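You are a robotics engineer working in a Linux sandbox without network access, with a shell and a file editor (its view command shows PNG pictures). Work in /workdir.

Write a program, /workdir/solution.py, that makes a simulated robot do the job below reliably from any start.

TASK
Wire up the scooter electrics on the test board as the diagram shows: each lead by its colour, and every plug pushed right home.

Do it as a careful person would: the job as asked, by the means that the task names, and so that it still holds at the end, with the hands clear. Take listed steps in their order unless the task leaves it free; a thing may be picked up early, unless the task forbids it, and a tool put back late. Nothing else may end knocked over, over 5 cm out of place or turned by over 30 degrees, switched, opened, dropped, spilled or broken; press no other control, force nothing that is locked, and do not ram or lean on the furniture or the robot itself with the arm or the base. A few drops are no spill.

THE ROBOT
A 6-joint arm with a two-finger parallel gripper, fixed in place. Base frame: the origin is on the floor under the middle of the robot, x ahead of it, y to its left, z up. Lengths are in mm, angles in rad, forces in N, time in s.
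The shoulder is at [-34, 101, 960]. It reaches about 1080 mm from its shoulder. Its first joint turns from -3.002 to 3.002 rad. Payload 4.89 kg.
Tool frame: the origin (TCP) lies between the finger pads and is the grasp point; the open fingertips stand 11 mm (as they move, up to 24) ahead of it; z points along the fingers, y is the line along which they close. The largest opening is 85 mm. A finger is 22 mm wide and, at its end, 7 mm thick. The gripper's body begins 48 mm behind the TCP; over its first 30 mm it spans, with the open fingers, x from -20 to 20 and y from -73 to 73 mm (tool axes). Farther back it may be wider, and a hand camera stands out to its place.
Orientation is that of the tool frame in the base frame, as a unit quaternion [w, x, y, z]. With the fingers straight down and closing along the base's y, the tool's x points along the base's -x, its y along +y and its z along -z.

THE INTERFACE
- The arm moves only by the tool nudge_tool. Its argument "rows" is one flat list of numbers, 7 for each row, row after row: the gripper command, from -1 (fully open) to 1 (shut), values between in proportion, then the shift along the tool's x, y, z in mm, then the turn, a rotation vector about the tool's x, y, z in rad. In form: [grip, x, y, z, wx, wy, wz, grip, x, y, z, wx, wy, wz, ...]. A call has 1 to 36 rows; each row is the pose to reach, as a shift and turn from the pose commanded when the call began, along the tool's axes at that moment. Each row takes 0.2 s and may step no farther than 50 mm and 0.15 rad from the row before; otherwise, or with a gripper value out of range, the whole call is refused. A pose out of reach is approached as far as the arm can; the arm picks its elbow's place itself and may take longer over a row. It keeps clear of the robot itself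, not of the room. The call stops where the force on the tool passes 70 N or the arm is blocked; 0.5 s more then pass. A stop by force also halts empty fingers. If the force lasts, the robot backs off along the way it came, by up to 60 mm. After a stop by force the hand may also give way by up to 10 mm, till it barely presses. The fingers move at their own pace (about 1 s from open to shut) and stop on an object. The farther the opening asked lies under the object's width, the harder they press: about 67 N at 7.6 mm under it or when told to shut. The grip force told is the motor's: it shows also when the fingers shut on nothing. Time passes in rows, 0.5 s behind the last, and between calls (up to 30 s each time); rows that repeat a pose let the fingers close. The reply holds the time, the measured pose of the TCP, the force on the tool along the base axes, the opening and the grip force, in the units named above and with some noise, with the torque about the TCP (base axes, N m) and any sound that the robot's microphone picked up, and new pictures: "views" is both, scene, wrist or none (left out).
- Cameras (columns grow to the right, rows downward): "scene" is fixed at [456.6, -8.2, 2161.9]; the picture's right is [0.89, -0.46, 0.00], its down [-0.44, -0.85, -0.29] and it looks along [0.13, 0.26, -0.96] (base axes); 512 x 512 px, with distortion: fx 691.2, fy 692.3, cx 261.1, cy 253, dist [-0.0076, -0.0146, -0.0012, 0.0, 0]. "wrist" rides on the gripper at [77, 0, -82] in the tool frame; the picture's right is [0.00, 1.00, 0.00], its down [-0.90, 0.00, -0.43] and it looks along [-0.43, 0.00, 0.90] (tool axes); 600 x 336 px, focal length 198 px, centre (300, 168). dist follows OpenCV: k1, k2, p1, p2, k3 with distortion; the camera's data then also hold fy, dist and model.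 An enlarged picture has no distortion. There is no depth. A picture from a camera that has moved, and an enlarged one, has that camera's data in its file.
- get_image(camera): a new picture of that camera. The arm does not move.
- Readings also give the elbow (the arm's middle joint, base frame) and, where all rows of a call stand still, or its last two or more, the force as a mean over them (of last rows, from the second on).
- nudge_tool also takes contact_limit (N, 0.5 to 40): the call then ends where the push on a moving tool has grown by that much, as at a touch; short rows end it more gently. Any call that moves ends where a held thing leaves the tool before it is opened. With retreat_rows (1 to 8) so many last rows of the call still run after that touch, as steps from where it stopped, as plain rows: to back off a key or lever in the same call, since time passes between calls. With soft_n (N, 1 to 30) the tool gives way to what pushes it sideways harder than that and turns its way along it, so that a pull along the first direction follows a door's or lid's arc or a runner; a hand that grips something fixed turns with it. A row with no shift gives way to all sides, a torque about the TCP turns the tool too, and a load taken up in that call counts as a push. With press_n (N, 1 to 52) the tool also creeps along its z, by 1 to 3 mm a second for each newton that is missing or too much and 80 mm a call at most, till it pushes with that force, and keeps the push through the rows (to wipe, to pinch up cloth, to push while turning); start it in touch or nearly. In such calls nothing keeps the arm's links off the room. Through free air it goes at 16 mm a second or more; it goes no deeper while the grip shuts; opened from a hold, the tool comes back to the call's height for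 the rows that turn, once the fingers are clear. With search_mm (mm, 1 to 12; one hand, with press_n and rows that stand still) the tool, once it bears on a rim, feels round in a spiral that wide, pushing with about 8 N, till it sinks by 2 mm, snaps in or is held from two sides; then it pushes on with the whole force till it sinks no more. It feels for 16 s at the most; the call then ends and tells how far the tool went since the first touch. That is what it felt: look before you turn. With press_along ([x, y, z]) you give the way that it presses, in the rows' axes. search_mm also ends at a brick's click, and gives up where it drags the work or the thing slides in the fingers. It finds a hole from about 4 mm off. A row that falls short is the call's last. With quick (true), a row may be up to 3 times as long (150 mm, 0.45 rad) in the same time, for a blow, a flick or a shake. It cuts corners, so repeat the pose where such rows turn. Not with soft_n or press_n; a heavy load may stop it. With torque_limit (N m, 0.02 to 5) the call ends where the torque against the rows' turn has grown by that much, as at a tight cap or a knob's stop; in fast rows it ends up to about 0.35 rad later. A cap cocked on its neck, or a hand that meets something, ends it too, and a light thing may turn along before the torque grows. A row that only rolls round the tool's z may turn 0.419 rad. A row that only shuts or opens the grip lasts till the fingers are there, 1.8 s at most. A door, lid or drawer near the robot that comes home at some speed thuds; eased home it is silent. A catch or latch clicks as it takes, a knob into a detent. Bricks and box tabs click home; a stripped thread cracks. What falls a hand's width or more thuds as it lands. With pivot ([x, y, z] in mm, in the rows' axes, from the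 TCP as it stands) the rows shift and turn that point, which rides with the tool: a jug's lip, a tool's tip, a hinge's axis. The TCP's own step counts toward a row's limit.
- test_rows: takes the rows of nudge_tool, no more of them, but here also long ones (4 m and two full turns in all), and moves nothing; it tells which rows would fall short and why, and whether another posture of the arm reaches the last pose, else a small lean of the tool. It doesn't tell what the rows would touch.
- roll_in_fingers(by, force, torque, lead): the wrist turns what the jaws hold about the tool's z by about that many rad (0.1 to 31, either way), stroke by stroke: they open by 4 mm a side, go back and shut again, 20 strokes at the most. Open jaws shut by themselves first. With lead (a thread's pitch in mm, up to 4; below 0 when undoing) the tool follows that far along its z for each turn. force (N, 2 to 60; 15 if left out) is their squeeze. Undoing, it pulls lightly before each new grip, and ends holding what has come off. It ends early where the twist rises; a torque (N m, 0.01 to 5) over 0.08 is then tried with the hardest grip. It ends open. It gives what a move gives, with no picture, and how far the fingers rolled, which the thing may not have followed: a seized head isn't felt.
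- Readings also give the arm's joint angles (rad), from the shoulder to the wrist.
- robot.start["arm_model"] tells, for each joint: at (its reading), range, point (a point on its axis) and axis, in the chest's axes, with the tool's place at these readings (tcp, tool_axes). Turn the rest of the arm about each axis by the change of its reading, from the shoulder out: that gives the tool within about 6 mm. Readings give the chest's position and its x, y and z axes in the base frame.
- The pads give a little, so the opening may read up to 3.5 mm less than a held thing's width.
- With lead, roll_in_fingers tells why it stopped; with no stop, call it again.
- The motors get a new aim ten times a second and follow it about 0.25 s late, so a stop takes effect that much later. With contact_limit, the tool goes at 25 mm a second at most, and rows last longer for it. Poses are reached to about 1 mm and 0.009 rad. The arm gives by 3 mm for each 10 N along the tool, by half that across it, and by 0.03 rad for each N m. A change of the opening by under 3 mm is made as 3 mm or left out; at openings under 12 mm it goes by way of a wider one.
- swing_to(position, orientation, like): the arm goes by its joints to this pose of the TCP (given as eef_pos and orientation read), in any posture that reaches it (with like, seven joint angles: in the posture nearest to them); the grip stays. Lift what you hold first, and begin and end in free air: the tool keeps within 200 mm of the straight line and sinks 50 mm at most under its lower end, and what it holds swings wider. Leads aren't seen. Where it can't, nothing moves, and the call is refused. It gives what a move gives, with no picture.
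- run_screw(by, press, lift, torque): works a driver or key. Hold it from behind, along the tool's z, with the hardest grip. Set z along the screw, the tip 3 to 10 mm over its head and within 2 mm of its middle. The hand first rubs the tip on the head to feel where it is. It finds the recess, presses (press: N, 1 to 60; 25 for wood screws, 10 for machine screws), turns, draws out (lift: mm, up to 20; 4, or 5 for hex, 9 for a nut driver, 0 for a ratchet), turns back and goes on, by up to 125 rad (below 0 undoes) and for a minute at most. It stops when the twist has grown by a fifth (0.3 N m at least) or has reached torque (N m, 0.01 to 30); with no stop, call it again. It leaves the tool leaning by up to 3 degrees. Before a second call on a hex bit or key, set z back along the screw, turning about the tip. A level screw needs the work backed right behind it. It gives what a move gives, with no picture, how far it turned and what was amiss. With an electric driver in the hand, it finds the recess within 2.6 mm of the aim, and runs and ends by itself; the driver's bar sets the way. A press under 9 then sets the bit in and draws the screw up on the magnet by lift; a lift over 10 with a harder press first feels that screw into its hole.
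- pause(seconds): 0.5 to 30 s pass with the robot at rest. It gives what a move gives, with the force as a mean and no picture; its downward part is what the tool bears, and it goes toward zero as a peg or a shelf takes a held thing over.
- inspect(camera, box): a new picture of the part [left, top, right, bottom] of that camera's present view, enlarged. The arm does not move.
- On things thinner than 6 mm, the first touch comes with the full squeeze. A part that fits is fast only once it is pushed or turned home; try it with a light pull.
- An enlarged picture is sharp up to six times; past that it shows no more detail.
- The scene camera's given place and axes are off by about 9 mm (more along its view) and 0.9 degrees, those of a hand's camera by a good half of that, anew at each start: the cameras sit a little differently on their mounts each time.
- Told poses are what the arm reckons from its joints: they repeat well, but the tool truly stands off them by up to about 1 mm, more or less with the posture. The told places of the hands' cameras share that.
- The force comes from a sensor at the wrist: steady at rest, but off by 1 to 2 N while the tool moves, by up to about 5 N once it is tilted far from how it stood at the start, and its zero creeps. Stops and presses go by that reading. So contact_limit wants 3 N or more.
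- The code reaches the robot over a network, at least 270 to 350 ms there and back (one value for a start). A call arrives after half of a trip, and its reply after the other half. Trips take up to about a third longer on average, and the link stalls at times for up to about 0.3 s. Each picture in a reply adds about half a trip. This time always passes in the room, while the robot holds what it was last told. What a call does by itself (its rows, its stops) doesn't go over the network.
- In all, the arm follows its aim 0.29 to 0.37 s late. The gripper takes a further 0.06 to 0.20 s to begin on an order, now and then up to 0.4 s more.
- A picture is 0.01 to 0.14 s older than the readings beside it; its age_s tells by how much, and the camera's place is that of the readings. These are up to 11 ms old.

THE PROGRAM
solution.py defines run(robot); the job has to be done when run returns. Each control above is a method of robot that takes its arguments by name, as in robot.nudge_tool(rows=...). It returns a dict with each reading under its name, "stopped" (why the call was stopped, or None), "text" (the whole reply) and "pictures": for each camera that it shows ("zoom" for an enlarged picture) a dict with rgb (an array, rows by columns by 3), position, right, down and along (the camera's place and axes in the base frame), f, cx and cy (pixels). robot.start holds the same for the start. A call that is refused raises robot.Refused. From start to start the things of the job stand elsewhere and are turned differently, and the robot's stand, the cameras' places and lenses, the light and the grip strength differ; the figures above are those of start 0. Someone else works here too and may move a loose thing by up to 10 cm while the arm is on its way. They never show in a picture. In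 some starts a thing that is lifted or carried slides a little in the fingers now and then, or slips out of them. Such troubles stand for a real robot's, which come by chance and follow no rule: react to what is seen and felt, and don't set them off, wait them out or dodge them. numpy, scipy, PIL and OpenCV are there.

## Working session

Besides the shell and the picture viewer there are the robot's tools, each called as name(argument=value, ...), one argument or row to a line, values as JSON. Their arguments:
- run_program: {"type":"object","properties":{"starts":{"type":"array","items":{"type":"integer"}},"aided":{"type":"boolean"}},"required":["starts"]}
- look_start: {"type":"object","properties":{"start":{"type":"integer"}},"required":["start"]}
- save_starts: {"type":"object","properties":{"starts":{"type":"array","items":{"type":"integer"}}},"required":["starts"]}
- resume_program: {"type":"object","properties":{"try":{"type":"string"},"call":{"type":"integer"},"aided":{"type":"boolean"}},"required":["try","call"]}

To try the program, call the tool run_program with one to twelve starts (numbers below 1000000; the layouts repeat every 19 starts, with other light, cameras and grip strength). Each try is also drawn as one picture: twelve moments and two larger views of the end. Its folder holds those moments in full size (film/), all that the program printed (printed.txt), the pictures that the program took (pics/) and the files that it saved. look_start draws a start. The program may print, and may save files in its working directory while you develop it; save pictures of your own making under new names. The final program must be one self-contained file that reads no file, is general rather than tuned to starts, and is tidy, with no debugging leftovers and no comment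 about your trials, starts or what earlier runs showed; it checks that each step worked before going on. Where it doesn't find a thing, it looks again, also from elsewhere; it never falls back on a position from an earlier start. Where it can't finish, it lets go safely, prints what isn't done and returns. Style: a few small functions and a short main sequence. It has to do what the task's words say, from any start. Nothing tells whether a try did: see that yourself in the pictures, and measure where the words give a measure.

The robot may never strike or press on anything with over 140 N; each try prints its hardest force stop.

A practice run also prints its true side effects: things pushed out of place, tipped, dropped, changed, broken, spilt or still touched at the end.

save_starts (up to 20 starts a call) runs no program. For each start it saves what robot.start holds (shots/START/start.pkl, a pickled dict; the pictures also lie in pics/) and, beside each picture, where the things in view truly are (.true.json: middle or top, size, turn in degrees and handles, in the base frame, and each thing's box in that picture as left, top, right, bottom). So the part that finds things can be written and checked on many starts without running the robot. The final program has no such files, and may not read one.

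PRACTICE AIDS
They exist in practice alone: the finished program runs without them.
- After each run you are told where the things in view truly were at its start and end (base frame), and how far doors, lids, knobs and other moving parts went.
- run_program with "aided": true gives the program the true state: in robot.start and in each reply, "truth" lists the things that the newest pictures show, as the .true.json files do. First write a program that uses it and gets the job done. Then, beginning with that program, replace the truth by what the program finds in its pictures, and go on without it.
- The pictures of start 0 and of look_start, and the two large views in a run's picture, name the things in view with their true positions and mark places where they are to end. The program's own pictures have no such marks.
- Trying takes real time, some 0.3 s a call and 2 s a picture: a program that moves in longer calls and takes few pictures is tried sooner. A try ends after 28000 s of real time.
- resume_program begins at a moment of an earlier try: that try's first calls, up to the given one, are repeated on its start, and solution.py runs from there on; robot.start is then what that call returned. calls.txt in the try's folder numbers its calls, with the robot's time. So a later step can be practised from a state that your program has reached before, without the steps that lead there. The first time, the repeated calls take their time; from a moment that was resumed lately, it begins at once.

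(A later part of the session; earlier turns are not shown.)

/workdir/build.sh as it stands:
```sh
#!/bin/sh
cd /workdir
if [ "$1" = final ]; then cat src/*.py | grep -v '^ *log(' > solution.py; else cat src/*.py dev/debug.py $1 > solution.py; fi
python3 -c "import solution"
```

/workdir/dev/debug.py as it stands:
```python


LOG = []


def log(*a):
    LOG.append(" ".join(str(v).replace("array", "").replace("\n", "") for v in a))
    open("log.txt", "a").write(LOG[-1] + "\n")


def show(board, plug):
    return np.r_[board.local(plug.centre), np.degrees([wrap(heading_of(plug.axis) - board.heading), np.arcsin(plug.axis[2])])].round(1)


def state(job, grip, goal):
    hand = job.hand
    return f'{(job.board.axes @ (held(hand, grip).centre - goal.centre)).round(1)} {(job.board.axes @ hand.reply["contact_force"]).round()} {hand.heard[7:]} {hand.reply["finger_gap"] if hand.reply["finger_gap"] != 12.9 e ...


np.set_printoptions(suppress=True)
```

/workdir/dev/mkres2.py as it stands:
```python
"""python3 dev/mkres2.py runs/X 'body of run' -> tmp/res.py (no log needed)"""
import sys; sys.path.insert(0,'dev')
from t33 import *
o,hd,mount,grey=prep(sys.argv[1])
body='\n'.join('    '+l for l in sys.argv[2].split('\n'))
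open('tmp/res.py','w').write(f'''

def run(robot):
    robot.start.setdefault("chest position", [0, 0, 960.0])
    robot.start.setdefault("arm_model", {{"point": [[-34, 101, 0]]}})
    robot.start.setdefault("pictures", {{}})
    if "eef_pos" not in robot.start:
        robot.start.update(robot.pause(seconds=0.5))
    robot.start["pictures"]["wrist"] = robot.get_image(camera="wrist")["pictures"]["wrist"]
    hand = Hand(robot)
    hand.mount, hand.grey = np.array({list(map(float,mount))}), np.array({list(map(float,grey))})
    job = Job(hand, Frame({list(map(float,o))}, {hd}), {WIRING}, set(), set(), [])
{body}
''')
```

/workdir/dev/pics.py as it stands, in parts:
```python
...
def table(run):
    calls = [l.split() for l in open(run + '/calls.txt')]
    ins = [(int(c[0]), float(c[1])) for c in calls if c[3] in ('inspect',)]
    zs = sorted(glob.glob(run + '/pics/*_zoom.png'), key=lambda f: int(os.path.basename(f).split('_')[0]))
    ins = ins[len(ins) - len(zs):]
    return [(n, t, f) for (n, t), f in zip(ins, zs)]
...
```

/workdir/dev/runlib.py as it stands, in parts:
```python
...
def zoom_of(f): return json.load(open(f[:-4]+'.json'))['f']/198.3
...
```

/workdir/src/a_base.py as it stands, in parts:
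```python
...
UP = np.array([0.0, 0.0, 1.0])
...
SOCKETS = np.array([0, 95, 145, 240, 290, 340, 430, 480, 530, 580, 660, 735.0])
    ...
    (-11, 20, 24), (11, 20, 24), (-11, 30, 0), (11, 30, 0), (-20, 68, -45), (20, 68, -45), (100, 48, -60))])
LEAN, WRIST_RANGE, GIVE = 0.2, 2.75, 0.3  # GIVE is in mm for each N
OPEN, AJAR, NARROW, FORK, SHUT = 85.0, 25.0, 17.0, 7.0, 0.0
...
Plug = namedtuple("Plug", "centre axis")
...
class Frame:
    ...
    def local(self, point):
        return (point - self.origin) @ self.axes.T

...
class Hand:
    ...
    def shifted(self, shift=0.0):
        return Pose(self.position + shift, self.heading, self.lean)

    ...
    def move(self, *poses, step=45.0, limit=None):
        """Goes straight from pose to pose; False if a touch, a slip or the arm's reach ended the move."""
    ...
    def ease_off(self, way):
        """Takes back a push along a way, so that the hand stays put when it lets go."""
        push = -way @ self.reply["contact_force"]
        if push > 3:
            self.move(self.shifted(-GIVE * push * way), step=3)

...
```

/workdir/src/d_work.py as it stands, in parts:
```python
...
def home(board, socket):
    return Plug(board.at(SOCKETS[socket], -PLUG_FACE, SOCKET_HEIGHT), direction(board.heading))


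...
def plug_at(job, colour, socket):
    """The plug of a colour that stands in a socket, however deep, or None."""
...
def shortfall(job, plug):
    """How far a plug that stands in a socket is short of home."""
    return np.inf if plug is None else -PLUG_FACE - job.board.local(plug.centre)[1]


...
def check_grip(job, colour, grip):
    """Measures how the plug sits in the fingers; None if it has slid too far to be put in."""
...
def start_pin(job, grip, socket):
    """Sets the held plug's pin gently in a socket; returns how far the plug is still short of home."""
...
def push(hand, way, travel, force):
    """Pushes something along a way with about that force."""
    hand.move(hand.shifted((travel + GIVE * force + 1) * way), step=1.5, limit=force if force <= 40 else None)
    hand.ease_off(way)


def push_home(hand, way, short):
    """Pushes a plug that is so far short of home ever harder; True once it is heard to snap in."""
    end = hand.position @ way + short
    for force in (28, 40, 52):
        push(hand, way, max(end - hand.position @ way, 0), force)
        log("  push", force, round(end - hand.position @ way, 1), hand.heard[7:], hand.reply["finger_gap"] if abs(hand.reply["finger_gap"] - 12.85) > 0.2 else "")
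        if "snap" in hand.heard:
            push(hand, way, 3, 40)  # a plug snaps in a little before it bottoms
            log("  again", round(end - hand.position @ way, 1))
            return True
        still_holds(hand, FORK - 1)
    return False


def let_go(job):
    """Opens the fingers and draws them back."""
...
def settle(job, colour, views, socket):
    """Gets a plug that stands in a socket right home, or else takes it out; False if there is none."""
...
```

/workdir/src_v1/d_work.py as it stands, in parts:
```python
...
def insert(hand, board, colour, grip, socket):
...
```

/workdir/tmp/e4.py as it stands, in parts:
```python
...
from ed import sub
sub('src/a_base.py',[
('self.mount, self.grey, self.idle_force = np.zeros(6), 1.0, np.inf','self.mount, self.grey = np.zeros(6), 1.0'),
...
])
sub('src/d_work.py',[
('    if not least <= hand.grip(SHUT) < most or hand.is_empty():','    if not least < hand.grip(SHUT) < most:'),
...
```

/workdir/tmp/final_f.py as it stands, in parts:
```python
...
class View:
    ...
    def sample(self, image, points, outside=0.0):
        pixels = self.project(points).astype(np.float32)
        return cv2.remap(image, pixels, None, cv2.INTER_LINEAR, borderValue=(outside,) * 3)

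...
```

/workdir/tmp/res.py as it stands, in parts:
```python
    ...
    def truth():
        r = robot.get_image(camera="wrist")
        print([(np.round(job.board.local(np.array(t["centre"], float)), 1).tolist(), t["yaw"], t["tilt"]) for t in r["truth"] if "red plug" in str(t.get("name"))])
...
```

```bash
cd /workdir && cp -r src tmp/src_f && cat dev/ed.py && grep -n "GIVE\|def push" src/*.py && python3 - <<'E'
import sys; sys.path.insert(0,'dev')
def sub(f,a,b):
    s=open(f).read(); assert s.count(a)==1,(f,a,s.count(a)); open(f,'w').write(s.replace(a,b))
sub('src/a_base.py','LEAN, WRIST_RANGE, GIVE = 0.2, 2.75, 0.3  # GIVE is in mm for each N','LEAN, WRIST_RANGE = 0.2, 2.75\nGIVE, SAG = 0.3, 0.25  # under a level push the hand gives by so many mm for each N, and sinks by that share of it')
sub('src/d_work.py','''    """Pushes something along a way with about that force."""
    hand.move(hand.shifted((travel + GIVE * force + 1) * way), step=1.5, limit=force if force <= 40 else None)
    hand.ease_off(way)
''','''    """Pushes something straight along a level way with about that force, making up for the hand's sag."""
    rising = way + SAG * UP
    hand.move(hand.shifted((travel + 1) * way + GIVE * force * rising), step=1.5, limit=force if force <= 40 else None)
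    hand.ease_off(rising)
''')
E
cat > tmp/body4.txt <<'E'
hand.gap = 0
socket = int(np.abs(SOCKETS - job.board.local(hand.position)[0]).argmin()); goal = home(job.board, socket); way = goal.axis
colour = next(k for k, e in job.wiring.items() if socket in e)
grip = check_grip(job, colour, Plug((goal.centre - 22 * way - hand.position) @ hand.axes, way @ hand.axes))
short = start_pin(job, grip, socket); print(socket, colour, "short", round(short, 1))
print(push_home(hand, way, short)); truth()
let_go(job)
print('short', shortfall(job, plug_at(job, colour, socket)))
E
python3 dev/mkres2.py runs/060_start829308 "$(cat tmp/pre.txt tmp/body4.txt)" && ./build.sh tmp/res.py
```

```text
def sub(path, pairs):
    s=open(path).read()
    for a,b in pairs:
        assert s.count(a)==1,(path,a,s.count(a))
        s=s.replace(a,b)
    open(path,'w').write(s)
src/a_base.py:39:LEAN, WRIST_RANGE, GIVE = 0.2, 2.75, 0.3  # GIVE is in mm for each N
src/a_base.py:224:            self.move(self.shifted(-GIVE * push * way), step=3)
src/d_work.py:300:def push(hand, way, travel, force):
src/d_work.py:302:    hand.move(hand.shifted((travel + GIVE * force + 1) * way), step=1.5, limit=force if force <= 40 else None)
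src/d_work.py:306:def push_home(hand, way, short):
src/d_work.py:350:def push_shoulder(job, plug, socket):
```

resume_program(
  try="060_start829308",
  call=37,
  aided=true,
)

```text
start 829308: the program ran to its end; ended at 97 s after 13 calls; force stops 0; side effects: none; picture: runs/069_start829308/film.png
truly, at the start (base frame, mm): yellow lead middle [295.0, 447.0, 743.0]; yellow plug middle [340.0, 534.0, 746.0], turned -48.0 degrees; yellow plug middle [388.0, 480.0, 746.0], turned -48.0 degrees; red lead middle [371.0, 279.0, 743.0]; red plug middle [384.0, 377.0, 746.0], turned -29.0 degrees; red plug middle [447.0, 341.0, 746.0], turned -29.0 degrees; white lead middle [478.0, 175.0, 743.0]; white plug middle [524.0, 262.0, 746.0], turned -49.0 degrees; white plug middle [571.0, 208.0, 746.0], turned -49.0 degrees; purple lead middle [606.0, 149.0, 743.0]; purple plug middle [648.0, 238.0, 746.0], turned -47.0 degrees; purple plug middle [698.0, 186.0, 746.0], turned -47.0 degrees; blue lead middle [696.0, -7.0, 743.0]; blue plug middle [707.0, 90.0, 746.0], turned -28.0 degrees; blue plug middle [771.0, 57.0, 746.0], turned -28.0 degrees; green lead middle [776.0, -67.0, 743.0]
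truly, at the end (base frame, mm): yellow lead middle [295.0, 447.0, 743.0]; yellow plug middle [340.0, 534.0, 746.0], turned -48.0 degrees; yellow plug middle [388.0, 480.0, 746.0], turned -48.0 degrees; red lead middle [575.0, 202.0, 758.0]; red plug middle [460.0, 289.0, 747.0], turned 38.0 degrees; red plug middle [705.0, 246.0, 782.0], turned -45.0 degrees; white lead middle [478.0, 175.0, 743.0]; white plug middle [525.0, 262.0, 747.0], turned -49.0 degrees; white plug middle [571.0, 208.0, 747.0], turned -49.0 degrees; purple lead middle [606.0, 149.0, 743.0]; purple plug middle [648.0, 238.0, 746.0], turned -47.0 degrees; purple plug middle [698.0, 186.0, 746.0], turned -47.0 degrees; blue lead middle [696.0, -7.0, 743.0]; blue plug middle [771.0, 57.0, 746.0], turned -28.0 degrees; green lead middle [776.0, -67.0, 743.0]; green plug middle [805.0, 28.0, 746.0], turned -39.0 degrees
   [428.5 -35.1  62.7] lean 0.21 F [-0.5  0.2 -0.8] gap 12.7 None []
   [428.4 -28.8  62.1] lean 0.202 F [-1.  -8.2  1.7] gap 12.7 None []
6 red short 7.5
   [428.8 -20.2  62.9] lean 0.176 F [-0.1 -4.1  1.8] gap 12.7 stopped in row 12: ['heard: snap']
   [428.9 -20.2  62.8] lean 0.178 F [-0.1 -0.1  2.3] gap 12.7 None []
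   [428.7 -17.6  63.7] lean 0.136 F [ -2.4 -38.6   3.7] gap 12.7 None []
   [428.6 -18.1  63.5] lean 0.166 F [ -0.8 -10.7   5.3] gap 12.7 None []
True
[([427.7, -14.1, 41.7], -45.0, 90)]
   [428.4 -18.3  63.5] lean 0.168 F [-0.8  0.3 -0.7] gap 25.1 None []
   [428.2 -31.3 145.1] lean 0.176 F [ 0.2  0.5 -0.7] gap 25.1 None []
   [429.1  25.5 194.2] lean 0.097 F [ 0.1  0.5 -0.3] gap 25.1 None []
short -0.11901400101825566
```

```bash
cd /workdir && python3 - <<'E'
import sys; sys.path.insert(0,'dev')
import pics
from runlib import zoom_of
T=pics.table('runs/036_start567911'); print([(n,round(zoom_of(f),1)) for n,t,f in T if zoom_of(f)>3.5])
E
python3 dev/mkres2.py runs/060_start858405 "$(cat tmp/pre.txt tmp/body4.txt)" && ./build.sh tmp/res.py
```

```text
[(35, 3.8), (53, 3.8), (71, 3.8), (90, 3.8), (109, 3.8), (125, 3.8), (143, 3.8), (154, 4.0), (173, 3.8), (183, 4.0), (216, 3.8), (226, 4.0), (245, 3.8), (262, 3.8), (273, 4.0), (300, 3.8), (317, 3.8), (350, 3.8), (366, 3.8), (374, 4.0), (376, 4.0), (378, 4.0), (380, 4.0), (382, 4.0), (384, 4.0), (386, 4.0), (388, 4.0), (390, 4.0), (392, 4.0), (394, 4.0), (396, 4.0), (408, 4.0), (427, 3.8), (439, 4.0), (441, 4.0), (443, 4.0), (445, 4.0), (447, 4.0), (449, 4.0), (451, 4.0), (453, 4.0), (455, 4.0), (457, 4.0), (459, 4.0), (461, 4.0)]
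```

resume_program(
  try="060_start858405",
  call=34,
  aided=true,
)

```text
start 858405: the program ran to its end; ended at 102 s after 15 calls; force stops 0; side effects: none; picture: runs/070_start858405/film.png
truly, at the start (base frame, mm): yellow lead middle [416.0, 409.0, 743.0]; yellow plug middle [430.0, 506.0, 746.0], turned -29.0 degrees; yellow plug middle [492.0, 471.0, 746.0], turned -29.0 degrees; red lead middle [523.0, 375.0, 743.0]; red plug middle [564.0, 465.0, 746.0], turned -46.0 degrees; red plug middle [614.0, 413.0, 746.0], turned -46.0 degrees; white lead middle [611.0, 260.0, 743.0]; white plug middle [659.0, 346.0, 746.0], turned -50.0 degrees; white plug middle [705.0, 291.0, 746.0], turned -50.0 degrees; purple lead middle [715.0, 166.0, 743.0]; purple plug middle [750.0, 258.0, 746.0], turned -42.0 degrees; purple plug middle [803.0, 210.0, 746.0], turned -42.0 degrees; blue lead middle [651.0, 114.0, 742.0]; blue plug middle [724.0, 179.0, 747.0], turned -69.0 degrees; blue plug middle [749.0, 113.0, 746.0], turned -69.0 degrees; green lead middle [874.0, 12.0, 743.0]
truly, at the end (base frame, mm): yellow lead middle [416.0, 409.0, 743.0]; yellow plug middle [430.0, 506.0, 746.0], turned -29.0 degrees; yellow plug middle [492.0, 471.0, 746.0], turned -29.0 degrees; red lead middle [685.0, 252.0, 756.0]; red plug middle [605.0, 364.0, 747.0], turned 18.0 degrees; red plug middle [810.0, 280.0, 782.0], turned -46.0 degrees; white lead middle [611.0, 260.0, 743.0]; white plug middle [659.0, 346.0, 747.0], turned -50.0 degrees; white plug middle [705.0, 291.0, 746.0], turned -50.0 degrees; purple lead middle [715.0, 166.0, 743.0]; purple plug middle [750.0, 258.0, 746.0], turned -42.0 degrees; purple plug middle [803.0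, 210.0, 746.0], turned -42.0 degrees; blue lead middle [651.0, 114.0, 742.0]; blue plug middle [724.0, 179.0, 747.0], turned -69.0 degrees; green lead middle [874.0, 12.0, 743.0]; green plug middle [947.0, 78.0, 746.0], turned -70.0 degrees
   [429.1 -34.8  61.4] lean 0.221 F [ 0.5 -1.5  0.3] gap 12.9 None []
   [429.7 -25.2  61.3] lean 0.213 F [ 0.4 -0.1 -0.1] gap 12.9 None []
6 red short 4.2
   [430.  -22.3  61.4] lean 0.208 F [-0.4 -3.2  0.1] gap 12.9 stopped in row 10: []
   [430.  -22.8  61.2] lean 0.216 F [ 0.3 -2.1  0.8] gap 12.9 None []
   [430.2 -21.7  62. ] lean 0.184 F [-2.  -6.9  2.7] gap 12.9 stopped in row 10: []
   [430.1 -21.8  61.9] lean 0.184 F [-0.1 -1.9  2.3] gap 12.9 None []
   [430.2 -19.1  62.5] lean 0.136 F [ -3.7 -45.3   2.8] gap 12.9 None []
   [429.9 -20.8  61.8] lean 0.171 F [-1.2 -8.   3.5] gap 12.9 None []
False
[([224.9, -102.4, 7.1], 18.0, 88), ([429.3, -16.7, 42.1], -45.0, 91)]
   [429.9 -20.9  61.8] lean 0.171 F [ 0.2 -0.4  0.2] gap 25.5 None []
   [429.1 -33.9 143.8] lean 0.183 F [ 0.2 -1.1  0. ] gap 25.5 None []
   [430.1  24.8 194. ] lean 0.097 F [-0.2  0.1 -0.1] gap 25.5 None []
short 1.6322010804481888
```

resume_program(
  try="060_start858405",
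  call=101,
  aided=true,
)

```text
start 858405: the program ran to its end; ended at 252 s after 15 calls; force stops 0; side effects: none; picture: runs/071_start858405/film.png
truly, at the start (base frame, mm): yellow lead middle [416.0, 409.0, 743.0]; yellow plug middle [430.0, 506.0, 746.0], turned -29.0 degrees; yellow plug middle [492.0, 471.0, 746.0], turned -29.0 degrees; red lead middle [523.0, 375.0, 743.0]; red plug middle [564.0, 465.0, 746.0], turned -46.0 degrees; red plug middle [614.0, 413.0, 746.0], turned -46.0 degrees; white lead middle [611.0, 260.0, 743.0]; white plug middle [659.0, 346.0, 746.0], turned -50.0 degrees; white plug middle [705.0, 291.0, 746.0], turned -50.0 degrees; purple lead middle [715.0, 166.0, 743.0]; purple plug middle [750.0, 258.0, 746.0], turned -42.0 degrees; purple plug middle [803.0, 210.0, 746.0], turned -42.0 degrees; blue lead middle [651.0, 114.0, 742.0]; blue plug middle [724.0, 179.0, 747.0], turned -69.0 degrees; blue plug middle [749.0, 113.0, 746.0], turned -69.0 degrees; green lead middle [874.0, 12.0, 743.0]
truly, at the end (base frame, mm): yellow lead middle [416.0, 409.0, 743.0]; yellow plug middle [430.0, 506.0, 746.0], turned -29.0 degrees; yellow plug middle [492.0, 471.0, 746.0], turned -29.0 degrees; red lead middle [687.0, 295.0, 766.0]; red plug middle [677.0, 416.0, 782.0], turned -45.0 degrees; red plug middle [810.0, 280.0, 782.0], turned -46.0 degrees; white lead middle [614.0, 252.0, 743.0]; white plug middle [654.0, 342.0, 747.0], turned -42.0 degrees; white plug middle [705.0, 291.0, 747.0], turned -50.0 degrees; purple lead middle [714.0, 167.0, 743.0]; purple plug middle [750.0, 258.0, 747.0], turned -42.0 degrees; purple plug middle [803.0, 211.0, 747.0], turned -45.0 degrees; blue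 lead middle [651.0, 114.0, 743.0]; blue plug middle [724.0, 180.0, 747.0], turned -69.0 degrees; green lead middle [874.0, 12.0, 743.0]; green plug middle [947.0, 78.0, 746.0], turned -70.0 degrees
   [429.7 -36.8  60.3] lean 0.409 F [ 0.2 -1.5  0.4] gap 12.9 None []
   [429.7 -26.6  60.9] lean 0.405 F [ 0.1 -2.5  1. ] gap 12.9 None []
6 red short 4.0
   [430.1 -24.4  61.3] lean 0.387 F [ 0.1 -5.2  0.9] gap 12.9 stopped in row 10: []
   [430.  -24.9  60.9] lean 0.401 F [ 0.5 -3.5  2.1] gap 12.9 None []
   [430.1 -23.7  61.5] lean 0.37 F [-1.1 -5.1  3.1] gap 12.9 stopped in row 11: []
   [430.  -23.8  61.4] lean 0.373 F [ 0.1 -1.3  3.1] gap 12.9 None []
   [430.  -20.6  61.6] lean 0.326 F [ -3.4 -44.8   0. ] gap 12.9 None []
   [429.8 -21.8  61.2] lean 0.358 F [-2.  -9.6  3.9] gap 12.9 None []
False
[([239.0, -14.7, 42.1], -45.0, 90), ([429.3, -16.7, 41.1], -45.0, 92)]
   [429.8 -21.9  61.3] lean 0.356 F [ 0.8 -1.5  0.8] gap 25.5 None []
   [429.7 -50.3 139.4] lean 0.369 F [ 0.3 -1.6  0.5] gap 25.5 None []
   [429.7  24.3 194. ] lean 0.101 F [-0.2 -0.4  0.2] gap 25.5 None []
short 1.9668538807612528
```

```bash
cd /workdir && sed -i 's/for force in (28, 40, 52):/for force in (28, 40, 52, 52):/' src/d_work.py && grep -n "for force in" src/d_work.py && cat >> tmp/body4.txt <<'E'
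print("settle", settle(job, colour, [], socket), job.seated); truth()
print('short', shortfall(job, plug_at(job, colour, socket)))
E
python3 dev/mkres2.py runs/060_start858405 "$(cat tmp/pre.txt tmp/body4.txt)" && ./build.sh tmp/res.py
```

```text
310:    for force in (28, 40, 52, 52):
```

resume_program(
  try="060_start858405",
  call=34,
  aided=true,
)

```text
start 858405: the program ran to its end; ended at 144 s after 35 calls; force stops 0; side effects: none; picture: runs/072_start858405/film.png
truly, at the start (base frame, mm): yellow lead middle [416.0, 409.0, 743.0]; yellow plug middle [430.0, 506.0, 746.0], turned -29.0 degrees; yellow plug middle [492.0, 471.0, 746.0], turned -29.0 degrees; red lead middle [523.0, 375.0, 743.0]; red plug middle [564.0, 465.0, 746.0], turned -46.0 degrees; red plug middle [614.0, 413.0, 746.0], turned -46.0 degrees; white lead middle [611.0, 260.0, 743.0]; white plug middle [659.0, 346.0, 746.0], turned -50.0 degrees; white plug middle [705.0, 291.0, 746.0], turned -50.0 degrees; purple lead middle [715.0, 166.0, 743.0]; purple plug middle [750.0, 258.0, 746.0], turned -42.0 degrees; purple plug middle [803.0, 210.0, 746.0], turned -42.0 degrees; blue lead middle [651.0, 114.0, 742.0]; blue plug middle [724.0, 179.0, 747.0], turned -69.0 degrees; blue plug middle [749.0, 113.0, 746.0], turned -69.0 degrees; green lead middle [874.0, 12.0, 743.0]
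truly, at the end (base frame, mm): yellow lead middle [416.0, 409.0, 743.0]; yellow plug middle [430.0, 506.0, 746.0], turned -29.0 degrees; yellow plug middle [492.0, 471.0, 746.0], turned -29.0 degrees; red lead middle [686.0, 252.0, 756.0]; red plug middle [605.0, 364.0, 747.0], turned 18.0 degrees; red plug middle [811.0, 281.0, 782.0], turned -45.0 degrees; white lead middle [611.0, 260.0, 743.0]; white plug middle [659.0, 346.0, 747.0], turned -50.0 degrees; white plug middle [705.0, 291.0, 746.0], turned -50.0 degrees; purple lead middle [715.0, 166.0, 743.0]; purple plug middle [750.0, 258.0, 746.0], turned -42.0 degrees; purple plug middle [803.0, 210.0, 746.0], turned -42.0 degrees; blue lead middle [651.0, 114.0, 742.0]; blue plug middle [724.0, 179.0, 747.0], turned -69.0 degrees; green lead middle [874.0, 12.0, 743.0]; green plug middle [947.0, 78.0, 746.0], turned -70.0 degrees
   [429.3 -34.7  61.2] lean 0.221 F [ 0.5 -1.2  0.2] gap 12.9 None []
   [429.7 -25.2  61.2] lean 0.222 F [ 0.4 -0.7  0. ] gap 12.9 None []
6 red short 4.1
   [430.1 -22.1  61.5] lean 0.203 F [ 0.8 -2.8  0.3] gap 12.9 stopped in row 10: []
   [430.  -21.5  61.9] lean 0.181 F [ -3.6 -44.2   2.2] gap 12.9 None []
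   [429.8 -22.4  61.3] lean 0.211 F [-0.8 -7.9  1. ] gap 12.9 None []
   [429.5 -15.5  63.5] lean 0.18 F [ -2.6 -42.8   2.2] gap 12.9 None ['heard: snap']
   [429.8 -16.3  63.1] lean 0.212 F [ 0.4 -6.3  4.9] gap 12.9 None []
   [430.  -15.8  63.4] lean 0.188 F [-1.4 -5.1  2.3] gap 12.9 stopped in row 11: []
   [430.  -15.8  63.4] lean 0.189 F [ 0.1 -1.1  2.6] gap 12.9 None []
True
[([224.2, -103.1, 7.1], 18.0, 88), ([429.3, -15.3, 42.1], -45.0, 90)]
   [430.  -15.9  62.5] lean 0.189 F [ 0.  -0.1  0.5] gap 25.3 None []
   [430.  -32.  145.8] lean 0.189 F [ 0.4 -0.2 -0.2] gap 25.3 None []
   [429.4  25.2 193.6] lean 0.096 F [ 0.4 -0.7 -0.2] gap 25.3 None []
short 0.10801485323281135
   [429.5  25.1 193.5] lean 0.099 F [ 0.1 -0.6 -0.4] gap 25.3 None []
   [431.4 -45.2 106.1] lean 0.198 F [ 0.6 -0.2  0.7] gap 25.3 None []
   [430.  -45.1  61.4] lean 0.198 F [ 0.8 -0.7  0.3] gap 25.3 None []
   [429.8 -46.3  61.2] lean 0.202 F [-0.1 -1.1  0.7] gap 8.1 None []
   [429.9 -45.9  61.3] lean 0.188 F [ 1.2 -1.6  0.6] gap 8.1 stopped in row 8:  []
   [430.2 -45.1  61.5] lean 0.158 F [-1.3 -5.2  2.9] gap 8.1 stopped in row 11: []
   [430.1 -45.2  61.4] lean 0.166 F [ 0.1 -0.7  3. ] gap 8.1 None []
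   [429.9 -44.   61.8] lean 0.118 F [ -6.4 -49.    2.8] gap 8.1 None []
   [429.7 -44.7  61.4] lean 0.156 F [-2.5 -7.6  3.9] gap 8.1 None []
   [430.  -43.8  61.8] lean 0.107 F [ -5.5 -57.3   4.8] gap 8.1 None []
   [429.8 -45.   61.4] lean 0.163 F [-2.5 -8.1  6.1] gap 8.1 None []
   [429.8 -45.1  61.5] lean 0.161 F [0.1 0.  0.2] gap 25.3 None []
   [429.  -56.3 142.7] lean 0.168 F [ 0.1 -1.1  0. ] gap 25.3 None []
   [429.7  25.2 193.5] lean 0.099 F [-0.1 -0.1  0.1] gap 25.3 None []
settle True {6}
[([224.9, -102.4, 7.1], 18.0, 88), ([429.3, -15.3, 42.1], -45.0, 90)]
   [429.9  25.4 193.5] lean 0.099 F [-0.3 -0.3  0. ] gap 25.3 None []
short 0.053145013793901796
```

```bash
cd /workdir && ./build.sh final && cp solution.py tmp/final_g.py && diff tmp/final_f.py solution.py; python3 - <<'E'
import glob,random,re
used={int(re.search(r'start(\d+)',r).group(1)) for r in glob.glob('runs/*start*')}|{int(p.split('/')[-1]) for p in glob.glob('shots/*') if p.split('/')[-1].isdigit()}
random.seed(77); L=list(range(19)); random.shuffle(L); L+=random.sample(range(19),5); S=[]
for l in L:
    while True:
        s=random.randrange(1000,52000)*19+l
        if s not in used and s<1000000: S.append(s); used.add(s); break
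print(S[:12]); print(S[12:])
E
```

```text
39c39,40
< LEAN, WRIST_RANGE, GIVE = 0.2, 2.75, 0.3  # GIVE is in mm for each N
---
> LEAN, WRIST_RANGE = 0.2, 2.75
> GIVE, SAG = 0.3, 0.25  # under a level push the hand gives by so many mm for each N, and sinks by that share of it
805,807c806,809
<     """Pushes something along a way with about that force."""
<     hand.move(hand.shifted((travel + GIVE * force + 1) * way), step=1.5, limit=force if force <= 40 else None)
<     hand.ease_off(way)
---
>     """Pushes something straight along a level way with about that force, making up for the hand's sag."""
>     rising = way + SAG * UP
>     hand.move(hand.shifted((travel + 1) * way + GIVE * force * rising), step=1.5, limit=force if force <= 40 else None)
>     hand.ease_off(rising)
813c815
<     for force in (28, 40, 52):
---
>     for force in (28, 40, 52, 52):
[431773, 419301, 165065, 127547, 705087, 343183, 683897, 603803, 274241, 299914, 257693, 108494]
[119796, 268198, 887170, 716421, 563945, 760276, 895934, 689848, 114005, 143323, 899833, 940046]
```

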